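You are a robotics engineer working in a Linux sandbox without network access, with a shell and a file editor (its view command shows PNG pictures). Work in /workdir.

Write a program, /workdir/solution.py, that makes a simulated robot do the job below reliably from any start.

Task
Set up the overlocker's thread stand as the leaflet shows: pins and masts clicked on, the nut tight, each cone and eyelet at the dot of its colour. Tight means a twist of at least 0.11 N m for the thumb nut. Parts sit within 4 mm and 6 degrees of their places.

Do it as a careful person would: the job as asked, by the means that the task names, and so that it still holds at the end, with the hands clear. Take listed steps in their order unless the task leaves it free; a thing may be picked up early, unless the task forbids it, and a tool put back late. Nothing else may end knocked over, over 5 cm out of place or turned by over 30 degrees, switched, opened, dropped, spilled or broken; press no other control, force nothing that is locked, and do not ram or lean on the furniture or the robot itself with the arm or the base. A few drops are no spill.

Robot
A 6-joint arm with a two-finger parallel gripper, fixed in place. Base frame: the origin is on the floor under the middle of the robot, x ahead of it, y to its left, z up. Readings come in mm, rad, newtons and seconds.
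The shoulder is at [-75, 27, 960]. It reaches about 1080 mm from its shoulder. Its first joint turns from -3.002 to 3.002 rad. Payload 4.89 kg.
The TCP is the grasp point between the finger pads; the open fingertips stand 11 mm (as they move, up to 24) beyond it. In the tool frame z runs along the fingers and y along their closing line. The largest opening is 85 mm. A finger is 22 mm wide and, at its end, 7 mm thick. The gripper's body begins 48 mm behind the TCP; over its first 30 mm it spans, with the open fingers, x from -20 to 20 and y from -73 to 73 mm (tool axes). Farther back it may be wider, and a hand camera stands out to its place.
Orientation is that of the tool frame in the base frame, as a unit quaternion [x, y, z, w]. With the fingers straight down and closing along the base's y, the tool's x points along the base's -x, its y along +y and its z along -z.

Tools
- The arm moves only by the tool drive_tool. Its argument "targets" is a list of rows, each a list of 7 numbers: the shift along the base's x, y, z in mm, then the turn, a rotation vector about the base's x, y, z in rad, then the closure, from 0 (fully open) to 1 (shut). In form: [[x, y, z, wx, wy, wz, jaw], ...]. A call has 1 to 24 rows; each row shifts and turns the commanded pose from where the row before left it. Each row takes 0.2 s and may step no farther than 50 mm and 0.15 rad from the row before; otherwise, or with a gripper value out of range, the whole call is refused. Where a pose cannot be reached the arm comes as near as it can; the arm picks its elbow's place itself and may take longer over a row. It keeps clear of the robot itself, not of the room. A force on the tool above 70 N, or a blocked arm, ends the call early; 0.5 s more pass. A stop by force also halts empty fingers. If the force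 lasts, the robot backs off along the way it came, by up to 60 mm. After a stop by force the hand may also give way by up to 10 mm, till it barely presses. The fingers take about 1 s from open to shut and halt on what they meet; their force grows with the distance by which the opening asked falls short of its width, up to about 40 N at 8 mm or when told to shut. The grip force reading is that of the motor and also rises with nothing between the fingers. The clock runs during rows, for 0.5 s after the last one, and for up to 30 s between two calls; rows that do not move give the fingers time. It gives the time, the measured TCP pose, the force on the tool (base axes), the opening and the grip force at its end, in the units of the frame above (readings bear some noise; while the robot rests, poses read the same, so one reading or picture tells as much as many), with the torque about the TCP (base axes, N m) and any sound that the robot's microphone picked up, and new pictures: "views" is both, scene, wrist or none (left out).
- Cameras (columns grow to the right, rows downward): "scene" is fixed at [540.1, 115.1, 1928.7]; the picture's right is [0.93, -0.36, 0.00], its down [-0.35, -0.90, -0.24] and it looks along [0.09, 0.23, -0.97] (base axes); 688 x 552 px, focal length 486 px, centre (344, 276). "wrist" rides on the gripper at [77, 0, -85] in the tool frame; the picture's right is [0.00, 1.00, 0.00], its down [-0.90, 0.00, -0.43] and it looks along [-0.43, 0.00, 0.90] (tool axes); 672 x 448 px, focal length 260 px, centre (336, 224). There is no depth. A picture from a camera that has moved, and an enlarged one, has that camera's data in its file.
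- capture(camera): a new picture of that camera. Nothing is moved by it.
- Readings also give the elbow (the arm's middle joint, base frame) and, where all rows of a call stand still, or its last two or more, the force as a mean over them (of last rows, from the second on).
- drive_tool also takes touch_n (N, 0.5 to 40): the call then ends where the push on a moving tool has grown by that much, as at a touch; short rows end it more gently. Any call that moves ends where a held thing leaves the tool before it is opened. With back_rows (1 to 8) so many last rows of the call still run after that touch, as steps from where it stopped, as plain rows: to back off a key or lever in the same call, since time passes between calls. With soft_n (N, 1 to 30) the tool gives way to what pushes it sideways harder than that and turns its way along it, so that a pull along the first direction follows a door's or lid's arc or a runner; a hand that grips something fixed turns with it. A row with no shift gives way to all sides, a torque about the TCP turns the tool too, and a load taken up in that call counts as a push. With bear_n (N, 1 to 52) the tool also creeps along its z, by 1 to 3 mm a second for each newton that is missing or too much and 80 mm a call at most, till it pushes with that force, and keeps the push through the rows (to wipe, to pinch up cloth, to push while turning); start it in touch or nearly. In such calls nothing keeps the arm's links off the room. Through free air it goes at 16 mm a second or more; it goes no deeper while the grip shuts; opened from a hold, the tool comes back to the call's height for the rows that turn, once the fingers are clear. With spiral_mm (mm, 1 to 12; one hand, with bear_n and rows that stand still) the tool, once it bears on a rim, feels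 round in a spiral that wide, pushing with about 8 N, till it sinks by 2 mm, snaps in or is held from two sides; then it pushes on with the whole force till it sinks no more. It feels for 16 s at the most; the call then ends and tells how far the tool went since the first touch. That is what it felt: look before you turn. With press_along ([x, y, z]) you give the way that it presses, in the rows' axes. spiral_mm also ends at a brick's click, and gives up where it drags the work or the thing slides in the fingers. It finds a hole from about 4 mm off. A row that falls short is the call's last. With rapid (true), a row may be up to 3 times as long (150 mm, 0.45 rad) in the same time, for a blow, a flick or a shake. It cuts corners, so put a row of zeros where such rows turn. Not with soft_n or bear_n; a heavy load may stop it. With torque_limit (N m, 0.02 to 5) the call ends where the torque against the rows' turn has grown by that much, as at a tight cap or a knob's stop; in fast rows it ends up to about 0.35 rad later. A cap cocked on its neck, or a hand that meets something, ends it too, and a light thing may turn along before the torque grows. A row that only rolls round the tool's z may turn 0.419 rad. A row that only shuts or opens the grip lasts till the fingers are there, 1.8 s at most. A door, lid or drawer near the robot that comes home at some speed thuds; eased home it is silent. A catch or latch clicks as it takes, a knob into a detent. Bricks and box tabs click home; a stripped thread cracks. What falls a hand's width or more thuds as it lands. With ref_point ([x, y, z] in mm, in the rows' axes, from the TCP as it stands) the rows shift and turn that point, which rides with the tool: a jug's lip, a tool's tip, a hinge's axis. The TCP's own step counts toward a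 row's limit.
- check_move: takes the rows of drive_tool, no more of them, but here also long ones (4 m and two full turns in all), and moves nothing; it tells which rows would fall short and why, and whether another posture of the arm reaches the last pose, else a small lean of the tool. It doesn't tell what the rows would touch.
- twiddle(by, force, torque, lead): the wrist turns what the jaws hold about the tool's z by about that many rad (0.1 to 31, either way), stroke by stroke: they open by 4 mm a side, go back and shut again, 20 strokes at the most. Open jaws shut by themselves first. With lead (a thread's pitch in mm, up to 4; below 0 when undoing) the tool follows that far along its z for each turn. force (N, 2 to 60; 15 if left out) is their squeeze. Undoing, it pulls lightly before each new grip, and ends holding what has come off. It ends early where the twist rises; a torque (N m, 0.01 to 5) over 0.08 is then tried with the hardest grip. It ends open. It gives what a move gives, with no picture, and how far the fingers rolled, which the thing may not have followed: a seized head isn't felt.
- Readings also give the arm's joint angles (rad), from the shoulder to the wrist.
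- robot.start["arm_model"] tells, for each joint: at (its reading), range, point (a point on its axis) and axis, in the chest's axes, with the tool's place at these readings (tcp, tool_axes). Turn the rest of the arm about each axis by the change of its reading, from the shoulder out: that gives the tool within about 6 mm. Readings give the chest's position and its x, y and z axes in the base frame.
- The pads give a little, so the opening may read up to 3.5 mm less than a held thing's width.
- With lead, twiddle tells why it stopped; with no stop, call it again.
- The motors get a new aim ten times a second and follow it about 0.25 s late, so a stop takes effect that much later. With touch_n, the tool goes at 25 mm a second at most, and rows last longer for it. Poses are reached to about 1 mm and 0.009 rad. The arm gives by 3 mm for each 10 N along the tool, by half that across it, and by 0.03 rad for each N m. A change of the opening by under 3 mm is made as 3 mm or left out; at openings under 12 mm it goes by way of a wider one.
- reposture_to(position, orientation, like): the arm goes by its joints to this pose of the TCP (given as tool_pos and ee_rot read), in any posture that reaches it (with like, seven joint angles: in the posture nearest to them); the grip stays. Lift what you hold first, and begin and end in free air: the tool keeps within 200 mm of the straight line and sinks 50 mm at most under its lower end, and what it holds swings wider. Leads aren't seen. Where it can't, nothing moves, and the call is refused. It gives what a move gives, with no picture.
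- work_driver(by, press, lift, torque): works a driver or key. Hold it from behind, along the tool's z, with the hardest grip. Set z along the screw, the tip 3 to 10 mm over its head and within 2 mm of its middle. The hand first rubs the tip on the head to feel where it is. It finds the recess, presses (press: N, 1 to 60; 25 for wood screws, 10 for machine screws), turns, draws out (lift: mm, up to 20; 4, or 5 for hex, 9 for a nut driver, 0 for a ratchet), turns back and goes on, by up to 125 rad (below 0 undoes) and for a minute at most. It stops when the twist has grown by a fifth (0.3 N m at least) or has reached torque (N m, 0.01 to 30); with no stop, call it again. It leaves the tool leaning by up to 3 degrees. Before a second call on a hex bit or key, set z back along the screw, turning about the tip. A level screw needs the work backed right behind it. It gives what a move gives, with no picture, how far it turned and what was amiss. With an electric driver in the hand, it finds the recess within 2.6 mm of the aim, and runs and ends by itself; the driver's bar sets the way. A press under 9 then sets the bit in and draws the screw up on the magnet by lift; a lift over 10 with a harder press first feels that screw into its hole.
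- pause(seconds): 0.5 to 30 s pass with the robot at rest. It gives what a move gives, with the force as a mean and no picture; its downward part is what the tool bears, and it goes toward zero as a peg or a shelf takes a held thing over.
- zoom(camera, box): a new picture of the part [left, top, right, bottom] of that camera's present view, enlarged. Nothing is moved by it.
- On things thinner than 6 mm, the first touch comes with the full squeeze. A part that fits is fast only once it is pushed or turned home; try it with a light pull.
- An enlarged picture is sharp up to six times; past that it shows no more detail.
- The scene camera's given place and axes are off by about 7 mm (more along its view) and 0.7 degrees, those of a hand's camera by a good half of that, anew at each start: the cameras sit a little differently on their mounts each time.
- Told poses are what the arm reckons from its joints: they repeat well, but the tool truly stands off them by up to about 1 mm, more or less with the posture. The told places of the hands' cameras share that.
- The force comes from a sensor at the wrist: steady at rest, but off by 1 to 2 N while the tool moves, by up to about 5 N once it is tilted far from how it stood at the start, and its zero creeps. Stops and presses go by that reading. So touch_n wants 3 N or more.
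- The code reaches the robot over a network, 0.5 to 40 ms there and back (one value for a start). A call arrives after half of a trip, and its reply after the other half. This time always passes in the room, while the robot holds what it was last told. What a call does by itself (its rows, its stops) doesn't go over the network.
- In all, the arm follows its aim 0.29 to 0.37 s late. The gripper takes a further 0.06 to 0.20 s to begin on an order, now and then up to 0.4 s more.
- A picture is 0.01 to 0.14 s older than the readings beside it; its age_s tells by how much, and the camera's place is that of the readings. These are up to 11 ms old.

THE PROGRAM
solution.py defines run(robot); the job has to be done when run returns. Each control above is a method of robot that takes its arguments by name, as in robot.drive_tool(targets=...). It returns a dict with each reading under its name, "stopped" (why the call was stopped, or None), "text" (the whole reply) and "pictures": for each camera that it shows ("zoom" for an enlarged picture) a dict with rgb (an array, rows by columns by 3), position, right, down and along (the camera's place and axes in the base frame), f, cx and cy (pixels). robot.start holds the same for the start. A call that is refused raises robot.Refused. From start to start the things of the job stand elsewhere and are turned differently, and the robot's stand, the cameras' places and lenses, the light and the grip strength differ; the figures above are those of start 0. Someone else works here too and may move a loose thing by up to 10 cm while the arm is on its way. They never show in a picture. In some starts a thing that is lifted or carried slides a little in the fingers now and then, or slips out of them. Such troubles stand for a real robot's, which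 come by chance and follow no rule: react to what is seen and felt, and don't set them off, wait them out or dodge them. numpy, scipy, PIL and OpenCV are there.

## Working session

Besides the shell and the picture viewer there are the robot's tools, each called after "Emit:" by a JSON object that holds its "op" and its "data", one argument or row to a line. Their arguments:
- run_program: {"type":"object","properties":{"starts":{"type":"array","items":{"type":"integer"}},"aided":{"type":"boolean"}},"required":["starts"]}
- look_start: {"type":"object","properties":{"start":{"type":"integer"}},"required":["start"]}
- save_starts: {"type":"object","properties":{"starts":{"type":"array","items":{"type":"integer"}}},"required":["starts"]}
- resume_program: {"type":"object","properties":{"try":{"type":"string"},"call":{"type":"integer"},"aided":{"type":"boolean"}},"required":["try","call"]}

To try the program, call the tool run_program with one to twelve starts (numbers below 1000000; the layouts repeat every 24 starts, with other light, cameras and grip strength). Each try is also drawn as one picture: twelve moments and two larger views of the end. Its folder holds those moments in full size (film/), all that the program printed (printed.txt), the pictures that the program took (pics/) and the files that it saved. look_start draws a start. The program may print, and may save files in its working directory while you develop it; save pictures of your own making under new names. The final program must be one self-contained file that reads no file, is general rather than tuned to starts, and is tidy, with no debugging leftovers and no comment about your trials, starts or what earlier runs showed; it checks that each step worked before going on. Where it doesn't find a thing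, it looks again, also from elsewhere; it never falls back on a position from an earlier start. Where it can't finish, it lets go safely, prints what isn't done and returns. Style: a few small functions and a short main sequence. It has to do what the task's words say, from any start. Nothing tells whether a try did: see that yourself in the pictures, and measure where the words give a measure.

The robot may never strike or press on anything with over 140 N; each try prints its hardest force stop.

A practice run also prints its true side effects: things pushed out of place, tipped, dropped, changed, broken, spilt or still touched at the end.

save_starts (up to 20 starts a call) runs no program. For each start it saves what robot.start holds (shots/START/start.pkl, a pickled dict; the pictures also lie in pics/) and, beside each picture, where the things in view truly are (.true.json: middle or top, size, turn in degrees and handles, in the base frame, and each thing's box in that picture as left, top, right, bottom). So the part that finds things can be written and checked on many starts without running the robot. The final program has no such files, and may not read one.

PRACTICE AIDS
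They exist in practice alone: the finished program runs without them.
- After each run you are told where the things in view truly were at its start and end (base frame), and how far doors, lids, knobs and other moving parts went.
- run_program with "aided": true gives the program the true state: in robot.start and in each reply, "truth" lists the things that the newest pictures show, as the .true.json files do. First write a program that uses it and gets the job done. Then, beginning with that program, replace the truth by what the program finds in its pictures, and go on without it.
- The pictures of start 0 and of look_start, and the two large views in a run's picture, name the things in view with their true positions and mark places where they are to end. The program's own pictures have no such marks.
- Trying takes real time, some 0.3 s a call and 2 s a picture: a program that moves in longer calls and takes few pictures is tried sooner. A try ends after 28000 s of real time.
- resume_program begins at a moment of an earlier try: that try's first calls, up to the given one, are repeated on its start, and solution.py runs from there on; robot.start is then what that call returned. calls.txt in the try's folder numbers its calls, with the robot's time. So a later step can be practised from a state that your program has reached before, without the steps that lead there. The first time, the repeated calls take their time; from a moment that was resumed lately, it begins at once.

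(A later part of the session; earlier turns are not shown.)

Emit:
{"op": "run_program", "data": {
  "starts": [58,59,56,55,52,49,50,54],
  "aided": true
}}

```text
start 58: the program ran to its end; ended at 1459 s after 721 calls; force stops 0; side effects: none; picture: runs/028_start58/film.png
truly, at the start (base frame, mm): thread stand base middle [492.0, 541.0, 756.0], turned 34.0 degrees; cone holder middle [849.0, 57.0, 756.0], turned -28.0 degrees; thread cone middle [307.0, 811.0, 795.0], turned 34.0 degrees; cone holder middle [763.0, 139.0, 756.0], turned 38.0 degrees; thread cone middle [319.0, 643.0, 795.0], turned 40.0 degrees; cone holder middle [533.0, 307.0, 756.0], turned -42.0 degrees; thread cone middle [485.0, 770.0, 795.0], turned -103.0 degrees; cone holder middle [920.0, 292.0, 756.0], turned 50.0 degrees; thread cone middle [164.0, 710.0, 795.0], turned -39.0 degrees; thread guide bar middle [659.0, 268.0, 746.0], turned 41.0 degrees; long mast middle [835.0, 234.0, 752.0], turned 108.0 degrees; mast extension middle [728.0, 233.0, 796.0], turned -30.0 degrees; spool pin middle [99.0, 652.0, 748.0], turned -149.0 degrees; spool pin middle [163.0, 555.0, 748.0], turned -110.0 degrees; spool pin middle [241.0, 563.0, 749.0], turned 51.0 degrees; spool pin middle [293.0, 444.0, 748.0], turned -120.0 degrees
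truly, at the end (base frame, mm): thread stand base middle [496.0, 536.0, 756.0], turned 36.0 degrees; cone holder middle [472.0, 503.0, 780.0], turned 8.0 degrees; thread cone middle [408.0, 458.0, 807.0], turned 70.0 degrees; thread cone middle [473.0, 503.0, 807.0], turned 79.0 degrees; cone holder middle [535.0, 548.0, 780.0], turned -18.0 degrees; thread cone middle [534.0, 549.0, 807.0], turned -97.0 degrees; cone holder middle [409.0, 457.0, 780.0], turned -1.0 degrees; thread cone middle [598.0, 595.0, 807.0], turned -3.0 degrees; thread guide bar middle [470.0, 572.0, 950.0], turned 36.0 degrees; long mast middle [466.0, 578.0, 815.0], turned -144.0 degrees; mast extension middle [466.0, 578.0, 911.0], turned 36.0 degrees; thumb nut middle [466.0, 578.0, 964.0], turned -14.0 degrees
read cone [-0.62 -0.21 -0.85] yaw -103.0 tilt 0 z [740.0, 850.0]
   grip 47.3 slip [-0.62  0.26  0.35] [-0.13 -0.17  0.05] force [-0.1, -0.3, -0.2]
   route 13 nodes of 952 least 16 lows [ 48 112 132 150 166 180 127]
   hold 0.88 slide 0.3 | true thread cone [-0.36  0.13 -1.47] yaw -97.0 tilt 0 z [834.0, 945.0]
   base 0.97 [-0.06 -0.39  0.18]
   touch [0.35 0.81 0.47] [-0.5, -0.3, 0.4] [0.03, -0.03, -0.02]
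   base 0.98 [ 0.19  0.77 -0.19]
   confirm red cone 0.85 [-0.27  0.18] | true thread cone [-1.02  0.17 -0.85] yaw -97.0 tilt 0 z [752.0, 862.0]
@call 678 clock 1362.8 real 1779 cpu 252
   examine green cone 0.96 [319.16 642.27 795.85] moved [0. 0. 0.] | true thread cone [-0.16  0.73 -0.85] yaw 40.0 tilt 0 z [740.0, 850.0]
   plan green cone cost 16 w 48 askew 0.0 up 1 seat True lean 20->20 q [ 0.99  0.58  1.81  2.74  1.55 -0.06] -> [ 0.56  0.49  1.86  2.5   1.26 -1.1 ]
   confirm green cone 0.93 [ 0.22 -0.27] | true thread cone [-0.2   0.25 -0.85] yaw 40.0 tilt 0 z [740.0, 850.0]
   grip 47.6 slip [-0.12 -0.51 -0.05] [-0.06  0.15 -0.03] force [0.0, -0.9, 0.2]
   route 16 nodes of 1157 least 22 lows [ 44  44  55  67  80  95 110 119]
   hold 0.89 slide -5.7 | true thread cone [ 0.01  0.18 -0.67] yaw 79.0 tilt 1 z [827.0, 939.0]
   base 0.98 [-0.14 -0.06  0.04]
   touch [ 0.65 -0.22 -0.04] [-0.1, -0.3, 0.1] [0.05, 0.07, -0.01]
   base 0.98 [-0.04 -0.09 -0.07]
   confirm green cone 0.85 [ 2.08 -0.97] | true thread cone [ 1.2   0.28 -0.85] yaw 79.0 tilt 0 z [752.0, 862.0]
@call 699 clock 1406.8 real 1835 cpu 263
   examine yellow cone 0.88 [306.11 811.23 795.85] moved [1.5 0.  0. ] | true thread cone [ 0.89 -0.23 -0.85] yaw 34.0 tilt 0 z [740.0, 850.0]
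   plan yellow cone cost 16 w 48 askew 0.0 up 1 seat True lean 20->20 q [1.12 0.87 1.25 2.47 1.6  0.07] -> [ 0.54  0.35  2.09  2.59  1.26 -1.11]
   confirm yellow cone 0.87 [-0.97 -0.13] | true thread cone [-0.88  0.38 -0.85] yaw 34.0 tilt 0 z [740.0, 850.0]
   grip 47.9 slip [ 0.   -0.09  0.55] [-0.17  0.09  0.05] force [-0.2, -0.4, 0.3]
   route 18 nodes of 1681 least 20 lows [ 44  59  41  54  33  43  51 121 126]
   hold 0.93 slide -0.1 | true thread cone [-0.33  0.49 -1.22] yaw 70.0 tilt 0 z [834.0, 945.0]
   base 0.98 [-0.47  0.23  0.09]
   touch [ 0.08  1.26 -0.02] [-0.2, -0.5, 0.3] [0.08, 0.02, 0.0]
   base 0.98 [ 0.22 -0.04 -0.04]
   confirm yellow cone 0.82 [ 0.19 -0.3 ] | true thread cone [-0.58  1.1  -0.85] yaw 70.0 tilt 0 z [752.0, 862.0]
The thread stand is set up.
end calls 721 real 1891 cpu 275

start 59: the program ran to its end; ended at 1525 s after 726 calls; force stops 0; side effects: none; picture: runs/028_start59/film.png
truly, at the start (base frame, mm): thread stand base middle [659.0, 328.0, 756.0], turned -42.0 degrees; cone holder middle [644.0, 130.0, 756.0], turned 63.0 degrees; thread cone middle [501.0, 741.0, 795.0], turned -52.0 degrees; cone holder middle [770.0, -53.0, 756.0], turned -71.0 degrees; thread cone middle [451.0, 536.0, 795.0], turned 25.0 degrees; cone holder middle [1042.0, 174.0, 756.0], turned 109.0 degrees; thread cone middle [591.0, 656.0, 795.0], turned 105.0 degrees; cone holder middle [746.0, 433.0, 756.0], turned -37.0 degrees; thread cone middle [412.0, 625.0, 795.0], turned 134.0 degrees; thread guide bar middle [850.0, -3.0, 746.0], turned 136.0 degrees; long mast middle [902.0, 186.0, 752.0], turned -39.0 degrees; mast extension middle [889.0, 111.0, 796.0], turned -9.0 degrees; spool pin middle [332.0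, 520.0, 748.0], turned -107.0 degrees; spool pin middle [250.0, 494.0, 749.0], turned 168.0 degrees; spool pin middle [375.0, 397.0, 749.0], turned -15.0 degrees; spool pin middle [495.0, 251.0, 749.0], turned -64.0 degrees
truly, at the end (base frame, mm): thread stand base middle [659.0, 328.0, 756.0], turned -42.0 degrees; thread cone middle [565.0, 397.0, 807.0], turned -80.0 degrees; cone holder middle [737.0, 240.0, 780.0], turned -53.0 degrees; thread cone middle [623.0, 344.0, 807.0], turned -2.0 degrees; cone holder middle [622.0, 345.0, 780.0], turned 111.0 degrees; thread cone middle [680.0, 292.0, 807.0], turned 26.0 degrees; cone holder middle [680.0, 292.0, 780.0], turned -64.0 degrees; thread cone middle [738.0, 240.0, 807.0], turned 137.0 degrees; thread guide bar middle [689.0, 360.0, 950.0], turned -42.0 degrees; long mast middle [694.0, 366.0, 815.0], turned -133.0 degrees; mast extension middle [694.0, 366.0, 911.0], turned 47.0 degrees; thumb nut middle [694.0, 366.0, 964.0], turned 154.0 degrees
m red cone 0.90 [ 0.79 -0.1 ] | true thread cone [ 1.88  0.27 -0.1 ] yaw 58.0 tilt 0 z [740.0, 850.0]
   grip 48.0 slip [-0.48 -0.58 -0.41] [-0.01 -0.07 -0.05] force [2.2, -1.1, 0.8]
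   route 18 nodes of 1766 least 19 lows [42 54 33 43 53 63 73 82 91]
   hold 0.94 slide -0.1 | true thread cone [0.68 0.52 0.33] yaw 26.0 tilt 0 z [835.0, 945.0]
   base 0.98 [-0.21 -0.24 -0.08]
   touch [-0.02 -0.09  0.01] [1.5, -1.5, 0.4] [0.18, 0.22, 0.1]
   base 0.98 [ 0.25 -0.13 -0.09]
   confirm red cone 0.81 [-0.44 -0.4 ] | true thread cone [ 0.38 -0.29 -0.1 ] yaw 26.0 tilt 0 z [752.0, 862.0]
@call 683 clock 1442.0 real 1930 cpu 307
   examine green cone 0.96 [448.85 536.27 795.1 ] moved [-1.5 -4.5  0. ] | true thread cone [ 2.15 -0.27 -0.1 ] yaw 25.0 tilt 0 z [740.0, 850.0]
   plan green cone cost 15 w 48 askew 0.0 up 1 seat True lean 20->20 q [ 0.73  0.53  1.91  2.78  1.55 -0.05] -> [0.35 0.51 1.9  2.76 1.59 0.04]
   confirm green cone 0.93 [0.75 0.33] | true thread cone [ 1.77  0.71 -0.1 ] yaw 25.0 tilt 0 z [740.0, 850.0]
   grip 47.2 slip [-0.18 -0.24  0.79] [ 0.21 -0.12  0.17] force [1.9, -0.8, 0.5]
   route 11 nodes of 721 least 24 lows [ 43  62  48  65  81 127]
   hold 0.89 slide 0.0 | true thread cone [0.59 0.12 0.17] yaw -2.0 tilt 0 z [834.0, 944.0]
   base 0.99 [-0.73 -0.11  0.11]
   touch [0.32 0.03 0.12] [1.5, -1.9, 1.0] [0.28, 0.23, 0.1]
   base 0.98 [ 0.4  -0.24 -0.08]
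   confirm green cone 0.85 [ 1.07 -0.07] | true thread cone [ 1.33 -0.51 -0.1 ] yaw -2.0 tilt 0 z [752.0, 862.0]
@call 704 clock 1481.0 real 1972 cpu 315
   examine yellow cone 0.84 [500.27 740.66 795.1 ] moved [-1.5 -9.   0. ] | true thread cone [ 0.73  0.34 -0.1 ] yaw -52.0 tilt 0 z [740.0, 850.0]
   plan yellow cone cost 15 w 48 askew 0.0 up 1 seat True lean 20->20 q [0.89 0.9  1.19 2.44 1.61 0.1 ] -> [0.48 0.48 1.95 2.77 1.63 0.16]
   confirm yellow cone 0.89 [0.66 0.86] | true thread cone [ 1.32  0.25 -0.1 ] yaw -52.0 tilt 0 z [740.0, 850.0]
   grip 48.0 slip [-0.03 -0.2  -0.51] [-0.08  0.    0.15] force [1.7, -1.2, 1.0]
   route 15 nodes of 1251 least 20 lows [ 50  39  58  41  52  60  64 127]
   hold 0.89 slide -0.7 | true thread cone [1.16 0.39 0.21] yaw -79.0 tilt 0 z [833.0, 943.0]
   base 0.98 [-0.58 -0.21 -0.01]
   touch [ 0.88 -0.09 -0.36] [1.1, -1.5, 0.9] [0.21, 0.18, 0.08]
   base 0.98 [ 0.09 -0.04  0.02]
   confirm yellow cone 0.78 [ 0.49 -0.18] | true thread cone [ 1.47  0.2  -0.1 ] yaw -80.0 tilt 0 z [752.0, 862.0]
The thread stand is set up.
end calls 726 real 2017 cpu 323

start 56: the program ran to its end; ended at 2472 s after 1122 calls; force stops 0; side effects: none; picture: runs/028_start56/film.png
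truly, at the start (base frame, mm): thread stand base middle [558.0, -409.0, 756.0], turned -137.0 degrees; cone holder middle [307.0, -540.0, 756.0], turned 85.0 degrees; thread cone middle [946.0, -180.0, 795.0], turned -84.0 degrees; cone holder middle [340.0, -818.0, 756.0], turned -12.0 degrees; thread cone middle [685.0, -188.0, 795.0], turned -139.0 degrees; cone holder middle [435.0, -298.0, 756.0], turned 113.0 degrees; thread cone middle [864.0, -265.0, 795.0], turned -115.0 degrees; cone holder middle [461.0, -694.0, 756.0], turned -131.0 degrees; thread cone middle [824.0, -107.0, 795.0], turned 176.0 degrees; thread guide bar middle [253.0, -402.0, 746.0], turned 40.0 degrees; long mast middle [272.0, -682.0, 752.0], turned -141.0 degrees; mast extension middle [379.0, -619.0, 796.0], turned -136.0 degrees; spool pin middle [748.0, 28.0, 748.0], turned 79.0 degrees; spool pin middle [715.0, -90.0, 748.0], turned 178.0 degrees; spool pin middle [650.0, -34.0, 748.0], turned 134.0 degrees; spool pin middle [475.0, -207.0, 749.0], turned -82.0 degrees
truly, at the end (base frame, mm): thread stand base middle [558.0, -409.0, 756.0], turned -137.0 degrees; cone holder middle [635.0, -320.0, 780.0], turned 146.0 degrees; thread cone middle [635.0, -321.0, 807.0], turned 163.0 degrees; cone holder middle [577.0, -373.0, 780.0], turned -32.0 degrees; thread cone middle [578.0, -372.0, 807.0], turned -92.0 degrees; cone holder middle [463.0, -480.0, 780.0], turned 94.0 degrees; thread cone middle [520.0, -425.0, 807.0], turned -102.0 degrees; cone holder middle [520.0, -426.0, 780.0], turned 102.0 degrees; thread cone middle [464.0, -479.0, 807.0], turned 175.0 degrees; thread guide bar middle [588.0, -441.0, 950.0], turned -137.0 degrees; long mast middle [593.0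, -447.0, 815.0], turned 133.0 degrees; mast extension middle [593.0, -447.0, 911.0], turned -47.0 degrees; thumb nut middle [593.0, -447.0, 964.0], turned 7.0 degrees
ghting green [ 597.25 -381.1   804.58] 0.23
      fit green cone 0.77 [ 578.35 -370.87  756.39]
   sought green cone 0.77 [ 578.35 -370.87  811.14] slant 0 | true thread cone [-0.35 -1.13 -4.14] yaw -92.0 tilt 0 z [752.0, 862.0]
   settled [ 577.03 -372.69  807.33] slant 0 astray True seat True | true thread cone [ 0.97  0.69 -0.33] yaw -92.0 tilt 0 z [752.0, 862.0]
      on seat green cone [0.9  0.83 0.73]
      on seat yellow cone [0.81 0.68 0.93]
      on seat thumb nut []
      on seat cone holder []
      on seat cone holder [0.93 0.88]
@call 1077 clock 2359.6 real 2906 cpu 542
   examine red cone 0.94 [ 863.62 -263.1   795.33] moved [-1.5  0.   0. ] | true thread cone [ 0.38 -1.9  -0.33] yaw -115.0 tilt 0 z [740.0, 850.0]
   plan red cone cost 15 w 48 askew 0.0 up 1 seat True lean 20->20 q [-0.47  0.87  1.25  2.47  1.59  0.05] -> [-1.06  0.44  1.99  2.68  1.33 -0.72]
   confirm red cone 0.90 [-0.6  -0.71] | true thread cone [-0.93 -1.16 -0.33] yaw -115.0 tilt 0 z [740.0, 850.0]
   grip 48.0 slip [-0.8   0.26  0.16] [-0.06 -0.14  0.09] force [0.5, -1.3, 0.5]
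   route 16 nodes of 1217 least 20 lows [44 64 50 33 46 55 61 95]
   hold 0.93 slide -0.9 | true thread cone [-0.7  -0.04  0.27] yaw -102.0 tilt 0 z [834.0, 944.0]
   base 0.98 [0.48 0.3  0.04]
   touch [ 0.65 -0.25 -0.66] [0.9, -1.9, 1.1] [0.27, 0.09, 0.06]
   base 0.98 [ 0.58 -0.26  0.28]
   confirm red cone 0.84 [-0.19  1.09] | true thread cone [-0.79  0.67 -0.33] yaw -102.0 tilt 0 z [752.0, 862.0]
@call 1099 clock 2422.9 real 2975 cpu 551
   examine blue cone 0.98 [ 825.01 -104.23  795.33] moved [-4.5 -3.   0. ] | true thread cone [-1.01 -2.77 -0.33] yaw 176.0 tilt 0 z [740.0, 850.0]
   plan blue cone cost 16 w 48 askew 0.0 up 1 seat True lean 20->20 q [-0.32  0.72  1.55  2.61  1.55 -0.05] -> [-1.2   0.44  1.97  2.63  1.3  -0.87]
   confirm blue cone 0.94 [ 0.36 -0.2 ] | true thread cone [-0.32 -0.84 -0.33] yaw 176.0 tilt 0 z [740.0, 850.0]
   grip 47.1 slip [-0.02 -0.19 -0.04] [ 0.08 -0.   -0.04] force [0.7, -1.7, 0.1]
   route 19 nodes of 1560 least 22 lows [ 49  62  42  53  63  40  48  54  59 127]
   hold 0.94 slide -0.8 | true thread cone [-0.31 -0.86  0.49] yaw 174.0 tilt 0 z [834.0, 944.0]
   base 0.98 [-0.08 -0.17 -0.05]
   touch [ 0.41  0.18 -0.56] [1.1, -1.8, 0.5] [0.28, 0.07, 0.05]
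   base 0.97 [-0.1  -0.13 -0.01]
   confirm blue cone 0.85 [0.32 0.74] | true thread cone [ 0.56 -0.   -0.33] yaw 175.0 tilt 0 z [752.0, 862.0]
The thread stand is set up.
end calls 1122 real 3031 cpu 561

start 55: the program ran to its end; ended at 1324 s after 646 calls; force stops 0; side effects: none; picture: runs/028_start55/film.png
truly, at the start (base frame, mm): thread stand base middle [575.0, -398.0, 756.0], turned -132.0 degrees; cone holder middle [676.0, -516.0, 756.0], turned 177.0 degrees; thread cone middle [932.0, -184.0, 795.0], turned -168.0 degrees; cone holder middle [339.0, -825.0, 756.0], turned 69.0 degrees; thread cone middle [658.0, -143.0, 795.0], turned -132.0 degrees; cone holder middle [159.0, -574.0, 756.0], turned 166.0 degrees; thread cone middle [761.0, -447.0, 795.0], turned 94.0 degrees; cone holder middle [296.0, -685.0, 756.0], turned 53.0 degrees; thread cone middle [818.0, -104.0, 795.0], turned 48.0 degrees; thread guide bar middle [342.0, -368.0, 746.0], turned 75.0 degrees; long mast middle [222.0, -719.0, 752.0], turned 44.0 degrees; mast extension middle [330.0, -580.0, 796.0], turned -148.0 degrees; spool pin middle [842.0, -3.0, 749.0], turned -139.0 degrees; spool pin middle [673.0, -34.0, 749.0], turned 106.0 degrees; spool pin middle [607.0, -74.0, 748.0], turned 48.0 degrees; spool pin middle [452.0, -201.0, 748.0], turned -178.0 degrees
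truly, at the end (base frame, mm): thread stand base middle [576.0, -398.0, 756.0], turned -132.0 degrees; thread cone middle [645.0, -303.0, 807.0], turned 164.0 degrees; cone holder middle [488.0, -477.0, 780.0], turned 57.0 degrees; thread cone middle [593.0, -360.0, 807.0], turned -114.0 degrees; thread cone middle [541.0, -418.0, 807.0], turned 171.0 degrees; cone holder middle [540.0, -418.0, 780.0], turned -5.0 degrees; thread cone middle [488.0, -476.0, 807.0], turned 51.0 degrees; thread guide bar middle [609.0, -427.0, 950.0], turned -132.0 degrees; long mast middle [614.0, -432.0, 815.0], turned -132.0 degrees; mast extension middle [614.0, -432.0, 911.0], turned -132.0 degrees; spool pin middle [488.0, -476.0, 785.0], turned 93.0 degrees; thumb nut middle [614.0, -432.0, 964.0], turned 148.0 degrees
hread cone [ 0.52  0.13 -0.14] yaw -132.0 tilt 0 z [740.0, 850.0]
   grip 47.2 slip [0.26 0.44 0.26] [-0.22  0.14  0.05] force [-0.1, 0.9, 0.7]
   route 10 nodes of 425 least 24 lows [43 61 48 67 86]
   hold 0.87 slide 0.1 | true thread cone [-0.11  0.15 -0.12] yaw -114.0 tilt 1 z [833.0, 944.0]
   base 0.97 [-0.44  0.31 -0.27]
   touch [ 0.47 -0.5   0.04] [-0.3, 0.9, 1.4] [-0.12, -0.05, 0.02]
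   base 0.98 [ 0.8  -0.38  0.28]
   confirm green cone 0.84 [ 0.9  -0.17] | true thread cone [ 0.62  0.48 -0.14] yaw -114.0 tilt 0 z [752.0, 862.0]
@call 598 clock 1223.0 real 1650 cpu 239
   examine red cone 0.95 [ 760.71 -448.11  795.14] moved [-1.5  0.   0. ] | true thread cone [ 0.29  1.11 -0.14] yaw 94.0 tilt 0 z [740.0, 850.0]
   plan red cone cost 16 w 48 askew 0.0 up 1 seat True lean 20->20 q [-0.65  0.9   1.16  2.27  1.85  0.89] -> [-1.03  0.46  1.95  2.65  1.32 -0.79]
   confirm red cone 0.90 [ 0.87 -1.07] | true thread cone [ 0.97 -0.14 -0.14] yaw 94.0 tilt 0 z [740.0, 850.0]
   grip 48.3 slip [ 0.57 -0.01  0.26] [-0.2   0.03  0.16] force [-0.4, 1.6, -0.5]
   route 23 nodes of 1501 least 20 lows [ 43 107 139  84  36  51  33  44  49  57  61 127]
   hold 0.89 slide -0.2 | true thread cone [-0.38  0.07  0.32] yaw 171.0 tilt 0 z [833.0, 944.0]
   base 0.98 [-0.39  0.22 -0.2 ]
   touch [ 0.84 -0.02  0.01] [-0.6, 1.1, 1.0] [-0.13, -0.09, 0.04]
   base 0.98 [ 0.73 -0.43  0.19]
   confirm red cone 0.88 [1.28 0.07] | true thread cone [ 0.53  0.6  -0.14] yaw 171.0 tilt 0 z [752.0, 862.0]
@call 621 clock 1272.2 real 1714 cpu 252
   examine blue cone 0.99 [ 819.23 -103.6   795.14] moved [-4.5 -1.5  0. ] | true thread cone [-1.23 -0.4  -0.14] yaw 48.0 tilt 0 z [740.0, 850.0]
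   plan blue cone cost 16 w 48 askew 0.0 up 1 seat True lean 20->20 q [-0.32  0.71  1.57  2.63  1.55 -0.05] -> [-1.16  0.47  1.92  2.59  1.29 -0.92]
   confirm blue cone 0.95 [ 0.14 -0.31] | true thread cone [-0.24 -0.08 -0.14] yaw 48.0 tilt 0 z [740.0, 850.0]
   grip 48.3 slip [-0.13 -0.54 -0.14] [-0.2  -0.42 -0.07] force [-0.5, 0.8, 1.4]
   route 18 nodes of 1431 least 23 lows [43 56 37 48 59 37 46 54 92]
   hold 0.92 slide -0.6 | true thread cone [-1.42  0.19  0.63] yaw 51.0 tilt 0 z [833.0, 944.0]
   base 0.98 [ 0.11  0.08 -0.03]
   touch [ 0.42  0.22 -0.41] [-0.1, 0.4, 1.9] [0.0, 0.04, 0.06]
   base 0.98 [ 0.06 -0.11  0.01]
   confirm blue cone 0.82 [-0.76  0.76] | true thread cone [-0.36  0.51 -0.14] yaw 51.0 tilt 0 z [752.0, 862.0]
The thread stand is set up.
end calls 646 real 1782 cpu 263

start 52: the program ran to its end; ended at 1734 s after 826 calls; force stops 0; side effects: none; picture: runs/028_start52/film.png
truly, at the start (base frame, mm): thread stand base middle [659.0, 526.0, 756.0], turned -59.0 degrees; cone holder middle [766.0, 202.0, 756.0], turned 2.0 degrees; thread cone middle [366.0, 818.0, 795.0], turned 148.0 degrees; cone holder middle [937.0, 267.0, 756.0], turned 119.0 degrees; thread cone middle [430.0, 475.0, 795.0], turned 146.0 degrees; cone holder middle [605.0, 324.0, 756.0], turned -167.0 degrees; thread cone middle [443.0, 700.0, 795.0], turned 135.0 degrees; cone holder middle [795.0, 309.0, 756.0], turned 176.0 degrees; thread cone middle [286.0, 661.0, 795.0], turned -40.0 degrees; thread guide bar middle [574.0, 230.0, 746.0], turned -46.0 degrees; long mast middle [1010.0, 187.0, 752.0], turned 162.0 degrees; mast extension middle [901.0, 192.0, 796.0], turned -51.0 degrees; spool pin middle [186.0, 607.0,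 748.0], turned -71.0 degrees; spool pin middle [228.0, 537.0, 748.0], turned -46.0 degrees; spool pin middle [327.0, 528.0, 748.0], turned -42.0 degrees; spool pin middle [473.0, 382.0, 749.0], turned 106.0 degrees
truly, at the end (base frame, mm): thread stand base middle [659.0, 526.0, 756.0], turned -59.0 degrees; thread cone middle [590.0, 620.0, 807.0], turned -161.0 degrees; thread cone middle [629.0, 553.0, 807.0], turned 161.0 degrees; thread cone middle [668.0, 487.0, 807.0], turned 151.0 degrees; thread cone middle [707.0, 420.0, 807.0], turned -42.0 degrees; thread guide bar middle [697.0, 548.0, 950.0], turned -59.0 degrees; long mast middle [703.0, 552.0, 815.0], turned -149.0 degrees; mast extension middle [703.0, 552.0, 911.0], turned -59.0 degrees; thumb nut middle [703.0, 552.0, 964.0], turned 90.0 degrees
6  2.5   1.4  -0.49]
   confirm green cone 0.91 [1.26 0.85] | true thread cone [ 1.15  1.04 -0.46] yaw 146.0 tilt 0 z [740.0, 850.0]
   grip 47.6 slip [-0.4  -0.01 -0.07] [-0.1  -0.25  0.12] force [-0.2, 1.5, -1.2]
   route 7 nodes of 185 least 25 lows [ 44  68  96 127]
   hold 0.86 slide 0.1 | true thread cone [ 1.2   0.35 -0.91] yaw 161.0 tilt 1 z [833.0, 944.0]
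   base 0.97 [-0.17 -0.35 -0.08]
   touch [-0.19  0.23  0.29] [-0.1, 1.1, -1.5] [-0.06, -0.03, -0.02]
   base 0.98 [0.24 0.6  0.27]
   confirm green cone 0.79 [-0.2  -0.23] | true thread cone [ 1.19  0.29 -0.46] yaw 161.0 tilt 0 z [752.0, 862.0]
@call 781 clock 1649.5 real 2142 cpu 377
   examine red cone 0.94 [442.68 700.18 795.46] moved [0. 0. 0.] | true thread cone [ 0.32 -0.18 -0.46] yaw 135.0 tilt 0 z [740.0, 850.0]
   plan red cone cost 15 w 48 askew 0.0 up 1 seat True lean 20->20 q [0.92 0.77 1.44 2.56 1.62 0.12] -> [ 0.44  0.71  1.5   2.5   1.37 -0.6 ]
   confirm red cone 0.88 [0.32 1.  ] | true thread cone [ 0.33  0.67 -0.46] yaw 135.0 tilt 0 z [740.0, 850.0]
   grip 48.3 slip [-0.12  0.22  0.43] [-0.25 -0.19  0.1 ] force [-0.8, 1.2, -2.0]
   route 12 nodes of 578 least 22 lows [43 59 43 58 74 88]
   hold 0.90 slide 0.5 | true thread cone [ 0.42  0.16 -1.2 ] yaw 151.0 tilt 0 z [834.0, 945.0]
   base 0.98 [-0.5  -0.2  -0.18]
   touch [-0.14  0.22  0.29] [-0.2, 1.5, -0.6] [-0.13, 0.01, -0.02]
   base 0.98 [0.17 0.31 0.2 ]
   confirm red cone 0.87 [0.33 1.14] | true thread cone [ 0.42  1.09 -0.46] yaw 151.0 tilt 0 z [752.0, 862.0]
@call 804 clock 1689.9 real 2191 cpu 386
   examine blue cone 0.97 [285.42 661.72 795.46] moved [0. 0. 0.] | true thread cone [ 0.58 -0.72 -0.46] yaw -40.0 tilt 0 z [740.0, 850.0]
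   plan blue cone cost 15 w 48 askew 0.0 up 1 seat True lean 20->20 q [1.05 0.59 1.79 2.73 1.57 0.  ] -> [ 0.32  0.7   1.51  2.48  1.34 -0.71]
   confirm blue cone 0.95 [0.16 0.51] | true thread cone [ 0.49  0.06 -0.46] yaw -40.0 tilt 0 z [740.0, 850.0]
   grip 47.6 slip [ 0.07 -0.1  -0.37] [ 0.06 -0.04 -0.05] force [-0.5, 0.7, -1.3]
   route 16 nodes of 1019 least 23 lows [43 53 63 41 53 64 76 89]
   hold 0.89 slide -2.5 | true thread cone [ 0.73  0.96 -0.14] yaw -42.0 tilt 1 z [831.0, 942.0]
   base 0.98 [-0.17 -0.02 -0.03]
   touch [0.51 0.13 0.79] [0.3, 1.0, -0.7] [-0.12, 0.05, 0.0]
   base 0.98 [-0.17  0.17 -0.05]
   confirm blue cone 0.87 [0.03 1.29] | true thread cone [-0.19  0.92 -0.46] yaw -42.0 tilt 0 z [752.0, 862.0]
The thread stand is set up.
end calls 826 real 2245 cpu 393

start 49: the program ran to its end; ended at 1349 s after 573 calls; force stops 0; side effects: none; picture: runs/028_start49/film.png
truly, at the start (base frame, mm): thread stand base middle [729.0, 507.0, 756.0], turned 116.0 degrees; cone holder middle [543.0, 339.0, 756.0], turned 114.0 degrees; thread cone middle [448.0, 826.0, 795.0], turned -32.0 degrees; cone holder middle [856.0, 100.0, 756.0], turned -51.0 degrees; thread cone middle [483.0, 628.0, 795.0], turned -58.0 degrees; cone holder middle [885.0, 298.0, 756.0], turned -2.0 degrees; thread cone middle [541.0, 732.0, 795.0], turned -12.0 degrees; cone holder middle [992.0, 258.0, 756.0], turned -32.0 degrees; thread cone middle [381.0, 740.0, 795.0], turned 153.0 degrees; thread guide bar middle [637.0, 354.0, 746.0], turned 133.0 degrees; long mast middle [1098.0, 233.0, 752.0], turned -48.0 degrees; mast extension middle [1018.0, 151.0, 796.0], turned -45.0 degrees; spool pin middle [258.0, 705.0, 748.0], turned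 126.0 degrees; spool pin middle [333.0, 524.0, 748.0], turned 177.0 degrees; spool pin middle [394.0, 576.0, 748.0], turned -92.0 degrees; spool pin middle [453.0, 521.0, 748.0], turned 169.0 degrees
truly, at the end (base frame, mm): thread stand base middle [730.0, 507.0, 756.0], turned 116.0 degrees; cone holder middle [691.0, 619.0, 780.0], turned 155.0 degrees; thread cone middle [448.0, 826.0, 795.0], turned -32.0 degrees; cone holder middle [856.0, 100.0, 756.0], turned -51.0 degrees; thread cone middle [483.0, 628.0, 795.0], turned -58.0 degrees; cone holder middle [758.0, 477.0, 780.0], turned -123.0 degrees; thread cone middle [541.0, 732.0, 795.0], turned -12.0 degrees; cone holder middle [725.0, 548.0, 780.0], turned 145.0 degrees; thread cone middle [398.0, 653.0, 795.0], turned 149.0 degrees; thread guide bar middle [637.0, 354.0, 746.0], turned 133.0 degrees; long mast middle [1098.0, 233.0, 752.0], turned -48.0 degrees; mast extension middle [1018.0, 151.0, 796.0], turned -45.0 degrees; spool pin middle [724.0, 548.0, 785.0], turned -139.0 degrees; spool pin middle [691.0, 618.0, 785.0], turned -50.0 degrees; spool pin middle [792.0, 407.0, 785.0], turned -137.0 degrees; spool pin middle [758.0, 477.0, 785.0], turned -162.0 degrees
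 0.06
      on seat cone holder [0.94 0.87]
      on seat cone holder [0.94 0.92]
      on seat cone holder [0.91]
      on seat spool pin [0.67 0.67 0.65 0.56 0.65]
@call 522 clock 1227.7 real 1425 cpu 339
   look round [855.06 101.92 755.89] call 533
      sighting black [855.06 101.92 756.04] 0.60
      fit cone holder 0.89 [856.38 100.59 740.19]
   sought cone holder 0.89 [856.38 100.59 756.04] slant 0 | true cone holder [-0.38 -0.59 -0.04] yaw -51.0 tilt 0 z [740.0, 772.0]
   settled [856.38 100.59 755.89] slant 0 astray False seat False | true cone holder [-0.38 -0.59  0.11] yaw -51.0 tilt 0 z [740.0, 772.0]
      on seat cone holder []
      on seat cone holder []
      on seat cone holder []
      on seat spool pin [0.63 0.53 0.67]
   examine cone holder 0.91 [857.88 100.59 755.89] moved [1.5 0.  0. ] | true cone holder [-1.88 -0.59  0.11] yaw -51.0 tilt 0 z [740.0, 772.0]
   examine thumb nut 0.94 [912.9   12.22 747.84] moved [-1.5 -1.5  0. ] | true cone holder [-56.9   87.78   8.16] yaw -51.0 tilt 0 z [740.0, 772.0]
Setback: the fingers cannot get at the cone holder.
   last: taken
   look round [729.43 505.91 756.04] call 549
   follow guide bar 0.57 bare 0.05
      on seat cone holder [0.92 0.9 ]
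      on seat cone holder [0.94 0.93]
      on seat cone holder [0.92]
      on seat spool pin [0.68 0.68 0.68 0.55 0.59]
@call 556 clock 1300.9 real 1494 cpu 351
   look round [854.06 102.24 755.89] call 567
      sighting black [854.06 102.24 756.04] 0.60
      fit cone holder 0.89 [856.72 100.92 740.19]
   sought cone holder 0.89 [856.72 100.92 756.04] slant 0 | true cone holder [-0.72 -0.92 -0.04] yaw -51.0 tilt 0 z [740.0, 772.0]
   settled [856.72 100.92 755.89] slant 0 astray False seat False | true cone holder [-0.72 -0.92  0.11] yaw -51.0 tilt 0 z [740.0, 772.0]
      on seat cone holder []
      on seat cone holder []
      on seat cone holder []
      on seat spool pin [0.65 0.53 0.65]
   examine cone holder 0.90 [858.22 100.92 755.89] moved [1.5 0.  0. ] | true cone holder [-2.22 -0.92  0.11] yaw -51.0 tilt 0 z [740.0, 772.0]
   examine thumb nut 0.96 [914.58  12.12 747.84] moved [0. 0. 0.] | true cone holder [-58.58  87.88   8.16] yaw -51.0 tilt 0 z [740.0, 772.0]
Setback: the fingers cannot get at the cone holder.
   last: taken
Not done: cone holder not on, long mast not on, mast extension not on, guide bar not on, thumb nut not on, yellow cone not on, green cone not on, red cone not on, blue cone not on.
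end calls 573 real 1539 cpu 362

start 50: the program ran to its end; ended at 1288 s after 668 calls; force stops 0; side effects: none; picture: runs/028_start50/film.png
truly, at the start (base frame, mm): thread stand base middle [592.0, 577.0, 756.0], turned -133.0 degrees; cone holder middle [726.0, 286.0, 756.0], turned 63.0 degrees; thread cone middle [490.0, 899.0, 795.0], turned 52.0 degrees; cone holder middle [822.0, 230.0, 756.0], turned -149.0 degrees; thread cone middle [409.0, 663.0, 795.0], turned -177.0 degrees; cone holder middle [779.0, 416.0, 756.0], turned -119.0 degrees; thread cone middle [545.0, 790.0, 795.0], turned -167.0 degrees; cone holder middle [839.0, 334.0, 756.0], turned 71.0 degrees; thread cone middle [279.0, 869.0, 795.0], turned 112.0 degrees; thread guide bar middle [663.0, 190.0, 746.0], turned -59.0 degrees; long mast middle [1010.0, 264.0, 752.0], turned -178.0 degrees; mast extension middle [903.0, 244.0, 796.0], turned -48.0 degrees; spool pin middle [230.0, 760.0, 749.0], turned -50.0 degrees; spool pin middle [323.0, 743.0, 748.0], turned 106.0 degrees; spool pin middle [324.0, 529.0, 748.0], turned 166.0 degrees; spool pin middle [403.0, 444.0, 749.0], turned 36.0 degrees
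truly, at the end (base frame, mm): thread stand base middle [591.0, 577.0, 756.0], turned -133.0 degrees; thread cone middle [663.0, 670.0, 807.0], turned -36.0 degrees; cone holder middle [503.0, 500.0, 780.0], turned -130.0 degrees; thread cone middle [610.0, 614.0, 807.0], turned 125.0 degrees; cone holder middle [556.0, 557.0, 780.0], turned -103.0 degrees; thread cone middle [556.0, 556.0, 807.0], turned 135.0 degrees; thread cone middle [503.0, 499.0, 807.0], turned 38.0 degrees; thread guide bar middle [624.0, 547.0, 950.0], turned -134.0 degrees; long mast middle [629.0, 542.0, 815.0], turned -43.0 degrees; mast extension middle [629.0, 542.0, 911.0], turned 137.0 degrees; thumb nut middle [629.0, 542.0, 964.0], turned 58.0 degrees
1.16 2.23 1.86 0.97]
   confirm green cone 0.92 [ 0.95 -0.26] | true thread cone [ 2.06  0.05 -0.23] yaw -176.0 tilt 0 z [740.0, 850.0]
   grip 47.7 slip [-0.69 -0.2  -0.34] [ 0.08 -0.2   0.4 ] force [0.4, -1.0, 0.3]
   route 7 nodes of 148 least 25 lows [ 48  69  96 127]
   hold 0.86 slide 0.1 | true thread cone [ 1.39  1.14 -0.55] yaw 125.0 tilt 1 z [833.0, 944.0]
   base 0.98 [-0.01 -0.29  0.05]
   touch [ 0.83  0.71 -0.01] [0.7, -0.7, 1.1] [0.03, 0.09, 0.03]
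   base 0.98 [ 0.71 -0.13  0.31]
   confirm green cone 0.83 [0.62 0.66] | true thread cone [ 1.99  0.91 -0.23] yaw 125.0 tilt 0 z [752.0, 862.0]
@call 624 clock 1201.7 real 1587 cpu 195
   examine red cone 0.86 [544.84 789.43 795.23] moved [0. 0. 0.] | true thread cone [ 0.16  0.57 -0.23] yaw -167.0 tilt 0 z [740.0, 850.0]
   plan red cone cost 16 w 48 askew 0.0 up 1 seat True lean 20->20 q [0.88 1.07 0.86 2.28 1.6  0.09] -> [0.76 0.71 1.48 2.39 1.86 0.96]
   confirm red cone 0.89 [0.49 0.13] | true thread cone [ 1.02  0.8  -0.23] yaw -167.0 tilt 0 z [740.0, 850.0]
   grip 48.4 slip [0.37 0.25 0.26] [ 0.19  0.15 -0.32] force [0.1, -0.3, 0.1]
   route 9 nodes of 347 least 20 lows [ 43  33  55  76 127]
   hold 0.87 slide -0.0 | true thread cone [ 0.35 -0.22  0.38] yaw 135.0 tilt 0 z [833.0, 944.0]
   base 0.98 [ 0.14  0.4  -0.19]
   touch [-0.26 -0.19 -0.12] [1.0, -1.0, 0.8] [0.13, 0.03, 0.02]
   base 0.98 [ 0.36 -0.65  0.19]
   confirm red cone 0.83 [0.07 0.06] | true thread cone [ 0.82  0.09 -0.23] yaw 135.0 tilt 0 z [752.0, 862.0]
@call 645 clock 1239.9 real 1633 cpu 201
   examine blue cone 0.98 [278.54 868.12 795.23] moved [ 1.5 -1.5  0. ] | true thread cone [ 0.46  0.88 -0.23] yaw 112.0 tilt 0 z [740.0, 850.0]
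   plan blue cone cost 16 w 48 askew 0.0 up 1 seat True lean 20->20 q [1.19 0.98 1.03 2.36 1.62 0.13] -> [0.75 0.57 1.74 2.51 1.86 0.95]
   confirm blue cone 0.95 [-0.48 -0.12] | true thread cone [ 0.83  1.04 -0.23] yaw 112.0 tilt 0 z [740.0, 850.0]
   grip 48.0 slip [-0.19 -0.52  0.06] [ 0.3  -0.06  0.13] force [0.0, 0.4, 2.7]
   route 15 nodes of 826 least 25 lows [ 42  57  39  52  64  44  54 127]
   hold 0.90 slide -0.3 | true thread cone [0.94 0.73 0.86] yaw 38.0 tilt 0 z [834.0, 945.0]
   base 0.98 [-0.04 -0.19  0.01]
   touch [-0.17 -0.01 -0.38] [1.1, -0.9, 0.8] [0.04, 0.11, 0.05]
   base 0.98 [-0.11 -0.01 -0.04]
   confirm blue cone 0.85 [ 0.36 -0.35] | true thread cone [ 1.34  0.16 -0.23] yaw 38.0 tilt 0 z [752.0, 862.0]
The thread stand is set up.
end calls 668 real 1688 cpu 209

start 54: the program ran to its end; ended at 1318 s after 634 calls; force stops 0; side effects: none; picture: runs/028_start54/film.png
truly, at the start (base frame, mm): thread stand base middle [714.0, 451.0, 756.0], turned 122.0 degrees; cone holder middle [898.0, 274.0, 756.0], turned 98.0 degrees; thread cone middle [408.0, 819.0, 795.0], turned 113.0 degrees; cone holder middle [861.0, 78.0, 756.0], turned 48.0 degrees; thread cone middle [432.0, 555.0, 795.0], turned -96.0 degrees; cone holder middle [1020.0, 263.0, 756.0], turned -124.0 degrees; thread cone middle [548.0, 676.0, 795.0], turned 3.0 degrees; cone holder middle [1040.0, 22.0, 756.0], turned -38.0 degrees; thread cone middle [325.0, 678.0, 795.0], turned -160.0 degrees; thread guide bar middle [680.0, 213.0, 746.0], turned -57.0 degrees; long mast middle [910.0, 152.0, 752.0], turned 143.0 degrees; mast extension middle [963.0, 44.0, 796.0], turned -43.0 degrees; spool pin middle [232.0, 569.0, 748.0], turned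 -156.0 degrees; spool pin middle [291.0, 496.0, 748.0], turned 166.0 degrees; spool pin middle [401.0, 443.0, 749.0], turned -171.0 degrees; spool pin middle [528.0, 316.0, 749.0], turned -152.0 degrees
truly, at the end (base frame, mm): thread stand base middle [714.0, 451.0, 756.0], turned 122.0 degrees; cone holder middle [704.0, 492.0, 780.0], turned 71.0 degrees; thread cone middle [788.0, 361.0, 807.0], turned -139.0 degrees; cone holder middle [663.0, 558.0, 780.0], turned 109.0 degrees; thread cone middle [747.0, 426.0, 807.0], turned 101.0 degrees; cone holder middle [787.0, 360.0, 780.0], turned -177.0 degrees; thread cone middle [705.0, 491.0, 807.0], turned -175.0 degrees; cone holder middle [746.0, 426.0, 780.0], turned -28.0 degrees; thread cone middle [664.0, 559.0, 807.0], turned 36.0 degrees; thread guide bar middle [677.0, 428.0, 950.0], turned 123.0 degrees; long mast middle [671.0, 424.0, 815.0], turned 32.0 degrees; mast extension middle [671.0, 424.0, 911.0], turned 33.0 degrees; thumb nut middle [671.0, 424.0, 964.0], turned 86.0 degrees
40.0, 850.0]
   grip 43.9 slip [0.46 0.67 0.09] [-0.02 -0.18 -0.17] force [1.0, -0.5, -0.1]
   route 26 nodes of 1631 least 16 lows [ 48  49  51  54  59  32  38  43  50  57  98 107 107]
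   hold 0.93 slide 0.3 | true thread cone [-0.44 -0.8  -0.08] yaw -174.0 tilt 0 z [834.0, 945.0]
   base 0.98 [ 0.11 -0.33 -0.03]
   touch [ 0.16 -0.1   0.04] [0.7, -0.4, -0.3] [0.09, 0.11, -0.02]
   base 0.98 [0.02 0.05 0.11]
   confirm red cone 0.93 [0.51 0.21] | true thread cone [-0.43 -1.54 -0.39] yaw -175.0 tilt 0 z [752.0, 862.0]
@call 587 clock 1198.7 real 1668 cpu 253
   examine green cone 0.98 [433.15 557.14 795.39] moved [0. 0. 0.] | true thread cone [-1.15 -2.14 -0.39] yaw -96.0 tilt 0 z [740.0, 850.0]
   plan green cone cost 32 w 45 askew 0.0 up 1 seat True lean 20->20 q [ 0.78  0.52  1.87  2.74  1.57 -0.01] -> [0.45 1.14 0.49 1.34 1.78 2.54]
   confirm green cone 0.92 [0.63 0.32] | true thread cone [-0.14 -1.54 -0.39] yaw -96.0 tilt 0 z [740.0, 850.0]
   grip 44.4 slip [-0.47 -0.07 -0.36] [-0.08  0.    0.15] force [1.8, -0.2, 0.1]
   route 26 nodes of 1924 least 17 lows [ 44  43  45  48  53  59  65  39  45  53  93 103 107]
   hold 0.91 slide -0.1 | true thread cone [-0.5  -0.63  0.25] yaw 102.0 tilt 0 z [835.0, 945.0]
   base 0.99 [-0.05  0.37 -0.27]
   touch [ 0.07 -0.59 -0.62] [0.3, -1.0, -0.1] [0.14, 0.05, -0.03]
   base 0.97 [-0.08 -0.31  0.25]
   confirm green cone 0.93 [0.24 0.89] | true thread cone [ 0.03 -0.67 -0.39] yaw 101.0 tilt 0 z [752.0, 862.0]
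@call 611 clock 1258.6 real 1749 cpu 270
   examine yellow cone 0.81 [408.68 822.05 795.39] moved [-1.5  0.   0. ] | true thread cone [-0.68 -3.05 -0.39] yaw 113.0 tilt 0 z [740.0, 850.0]
   plan yellow cone cost 25 w 48 askew 0.0 up 1 seat True lean 20->20 q [ 1.02  0.97  1.06  2.38  1.56 -0.03] -> [ 0.25  1.13  0.53  1.35  1.42 -2.7 ]
   confirm yellow cone 0.87 [0.27 0.55] | true thread cone [ 0.24 -0.9  -0.39] yaw 113.0 tilt 0 z [740.0, 850.0]
   grip 48.0 slip [0.02 0.33 0.8 ] [-0.1  -0.37 -0.37] force [1.4, 0.2, 0.1]
   route 32 nodes of 1977 least 20 lows [49 46 45 45 47 50 54 59 63 36 43 50 59 38 43 75]
   hold 0.89 slide 0.2 | true thread cone [-0.04 -1.31 -0.21] yaw -139.0 tilt 1 z [833.0, 944.0]
   base 0.98 [ 0.25  0.21 -0.09]
   touch [-0.27  0.4  -0.07] [1.2, -0.7, 0.1] [0.11, 0.18, -0.03]
   base 0.96 [-0.12 -0.09  0.06]
   confirm yellow cone 0.96 [0.53 1.41] | true thread cone [-0.72  0.19 -0.39] yaw -139.0 tilt 0 z [752.0, 862.0]
The thread stand is set up.
end calls 634 real 1828 cpu 285
```

```bash
cd /workdir; for s in 58 59 56 55 52 50 54; do echo == $s; grep -E "INJECT|Setback|sought|   ! |drag|follow.*bare 0.[4-9]" runs/028_start$s/printed.txt | cut -c1-150 | sed 's/| true.*\] yaw/| yaw/; s/ z \[.*//' ; done
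```

```text
== 58
   INJECTED drop at share 0.25 at [156.6 797.5 826. ]
   ! 86 drive_tool stopped in row 5: the held thing left the tool; the commanded pose is now the measured one None
Setback: the arm stopped short (stopped in row 5: the held thing left the tool; the commanded pose is now the measured one).
   INJECTED drop at share 0.76 at [358.  502.8 823.5]
Setback: the spool pin does not sit in the hand as it should.
   ! 338 drive_tool stopped in row 5: the held thing left the tool; the commanded pose is now the measured one None
Setback: the arm stopped short (stopped in row 5: the held thing left the tool; the commanded pose is now the measured one).
   INJECTED drop at share 0.67 at [537.2 480.  906.5]
Setback: the mast extension slipped out of the fingers.
   sought mast extension 0.76 [536.37 479.79 809.01] slant 0 | yaw 18.0 tilt 0
   sought mast extension 0.74 [536.37 479.79 808.05] slant 0 | yaw 18.0 tilt 0
== 59
   follow spool pin 0.65 bare 0.51
   INJECTED drop at share 0.64 at [479.7 354.5 822.7]
Setback: the spool pin does not sit in the hand as it should.
   follow spool pin 0.45 bare 0.45
   follow cone holder 0.29 bare 0.96
Setback: something has been moved.
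   sought cone holder 0.88 [580.9  179.26 756.35] slant 0 | yaw 60.0 tilt 0
   INJECTED drop at share 0.04 at [885.6 118.4 868.4]
Setback: the mast extension slipped out of the fingers.
   INJECTED drop at share 0.11 at [559.8 602.  875.8]
   ! 619 drive_tool stopped in row 4: the held thing left the tool; the commanded pose is now the measured one None
Setback: the arm stopped short (stopped in row 4: the held thing left the tool; the commanded pose is now the measured one).
   sought red cone 0.76 [577.67 578.43 774.95] slant 88 | yaw 164.0 tilt 97
   sought red cone 0.84 [574.14 583.87 768.19] slant 98 | yaw 164.0 tilt 97
== 56
Setback: the spool pin did not come up.
   follow spool pin 0.47 bare 0.45
   follow spool pin 0.81 bare 0.44
   INJECTED drop at share 0.18 at [ 622.9 -130.2  820.3]
Setback: the spool pin does not sit in the hand as it should.
   follow spool pin 0.47 bare 0.40
   follow spool pin 0.47 bare 0.62
   follow spool pin 0.83 bare 0.41
   follow spool pin 0.85 bare 0.55
   follow spool pin 0.82 bare 0.43
Setback: the spool pin does not sit in the hand as it should.
   follow cone holder 0.47 bare 0.66
   sought cone holder 0.62 [ 262.66 -546.64  756.81] slant 1 | yaw 46.0 tilt 0
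   sought spool pin 0.88 [ 151.13 -668.35  750.05] slant 100 | yaw -2.0 tilt 99
   INJECTED drop at share 0.26 at [ 530.4 -607.7  787. ]
   ! 354 drive_tool None pop
Setback: the cone holder slipped out of the fingers.
   sought cone holder 0.81 [ 679.43 -356.22  775.27] slant 97 | yaw -145.0 tilt 98
   sought cone holder 0.83 [ 679.43 -356.22  775.26] slant 96 | yaw -145.0 tilt 98
Setback: the cone holder does not sit in the hand as it should.
   sought spool pin 0.66 [ 601.72 -280.43  759.37] slant 102 | yaw -97.0 tilt 103
   sought spool pin 0.67 [ 602.13 -280.86  759.8 ] slant 103 | yaw -97.0 tilt 103
   INJECTED drop at share 0.62 at [ 534.3 -511.8  915.8]
Setback: the mast extension slipped out of the fingers.
   sought mast extension 0.76 [ 480.68 -563.6   759.06] slant 102 | yaw 43.0 tilt 102
   sought mast extension 0.75 [ 480.41 -563.41  758.33] slant 102 | yaw 43.0 tilt 102
   INJECTED drop at share 0.12 at [ 281.2 -573.1  794.9]
Setback: the thumb nut slipped out of the fingers.
   sought thumb nut 0.87 [ 282.76 -571.86  748.58] slant 0 | yaw 94.0 tilt 0
   INJECTED drop at share 0.61 at [ 700.5 -267.3  883. ]
Setback: the yellow cone slipped out of the fingers.
   sought yellow cone 0.64 [ 742.2  -210.33  775.77] slant 103 | yaw -10.0 tilt 97
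   sought yellow cone 0.77 [ 747.65 -203.7   769.  ] slant 99 | yaw -10.0 tilt 97
Setback: the green cone slipped out of the fingers.
   sought green cone 0.67 [ 684.1  -183.72  797.51] slant 3 | yaw -122.0 tilt 0
   INJECTED drop at share 0.23 at [ 605.3 -176.3  857.1]
Setback: the green cone slipped out of the fingers.
   sought green cone 0.75 [ 577.25 -371.1   815.36] slant 2 | yaw -92.0 tilt 0
   sought green cone 0.77 [ 578.35 -370.87  811.14] slant 0 | yaw -92.0 tilt 0
== 55
   follow spool pin 0.85 bare 0.57
   INJECTED drop at share 0.31 at [ 367.7 -626.6  867.5]
Setback: the long mast does not sit in the hand as it should.
   ! 306 drive_tool stopped in row 16: the held thing left the tool; the commanded pose is now the measured one None
   INJECTED drop at share 0.22 at [ 402.3 -562.5  891. ]
Setback: the mast extension slipped out of the fingers.
   sought mast extension 0.67 [ 366.48 -587.14  753.69] slant 90 | yaw -141.0 tilt 0
   sought mast extension 0.79 [ 401.48 -562.14  796.47] slant 0 | yaw -141.0 tilt 0
== 52
   INJECTED drop at share 0.13 at [224.1 739.6 819.2]
Setback: the spool pin does not sit in the hand as it should.
Setback: the fingers did not get the spool pin.
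   ! 205 drive_tool stopped in row 22: the held thing left the tool; the commanded pose is now the measured one None
Setback: the arm stopped short (stopped in row 22: the held thing left the tool; the commanded pose is now the measured one).
   follow spool pin 0.47 bare 0.97
   sought spool pin 0.76 [564.47 499.78 754.87] slant 87 | yaw -104.0 tilt 85
   sought spool pin 0.72 [511.97 587.16 750.09] slant 98 | yaw 55.0 tilt 99
   sought spool pin 0.80 [564.12 500.09 754.46] slant 87 | yaw -104.0 tilt 85
Setback: the arm finds no clear way.
   sought spool pin 0.81 [512.53 587.95 750.37] slant 101 | yaw 55.0 tilt 99
   drag spool pin at [511.85 586.19 778.33] along [ 0.  0. -1.] by [-38.97 -22.5    0.  ]
   dragged [473.3 562.7 776.2] [0.5, 1.6, -0.1] None
   sought spool pin 0.86 [491.2  574.61 750.29] slant 99 | yaw -153.0 tilt 98
   sought spool pin 0.85 [491.37 575.1  750.13] slant 98 | yaw -153.0 tilt 98
   INJECTED drop at share 0.09 at [762.8 228.5 798.3]
Setback: the cone holder slipped out of the fingers.
   INJECTED drop at share 0.06 at [575.7 256.1 809.7]
Setback: the guide bar slipped out of the fingers.
   ! 731 drive_tool stopped in row 6: the held thing left the tool; the commanded pose is now the measured one None
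Setback: the arm stopped short (stopped in row 6: the held thing left the tool; the commanded pose is now the measured one).
== 50
   follow green cone 0.32 bare 0.82
Setback: something has been moved.
   INJECTED drop at share 0.49 at [687.  389.1 796.3]
Setback: the cone holder slipped out of the fingers.
   sought cone holder 0.77 [685.02 386.81 758.21] slant 1 | yaw -134.0 tilt 0
   INJECTED drop at share 0.23 at [706.  375.8 863.5]
Setback: the long mast does not sit in the hand as it should.
   INJECTED drop at share 0.27 at [798.4 299.1 870. ]
Setback: the mast extension slipped out of the fingers.
== 54
   INJECTED drop at share 0.15 at [556.4 407.9 821. ]
Setback: the spool pin does not sit in the hand as it should.
   follow spool pin 0.35 bare 0.48
   follow spool pin 0.63 bare 0.45
   follow spool pin 0.47 bare 0.54
   sought spool pin 0.73 [541.93 426.33 749.63] slant 99 | yaw 128.0 tilt 99
   follow cone holder 0.29 bare 0.91
Setback: something has been moved.
   INJECTED drop at share 0.51 at [840.8 195.4 811.6]
Setback: the cone holder slipped out of the fingers.
   sought cone holder 0.69 [800.3  209.26 759.33] slant 5 | yaw -16.0 tilt 0
```

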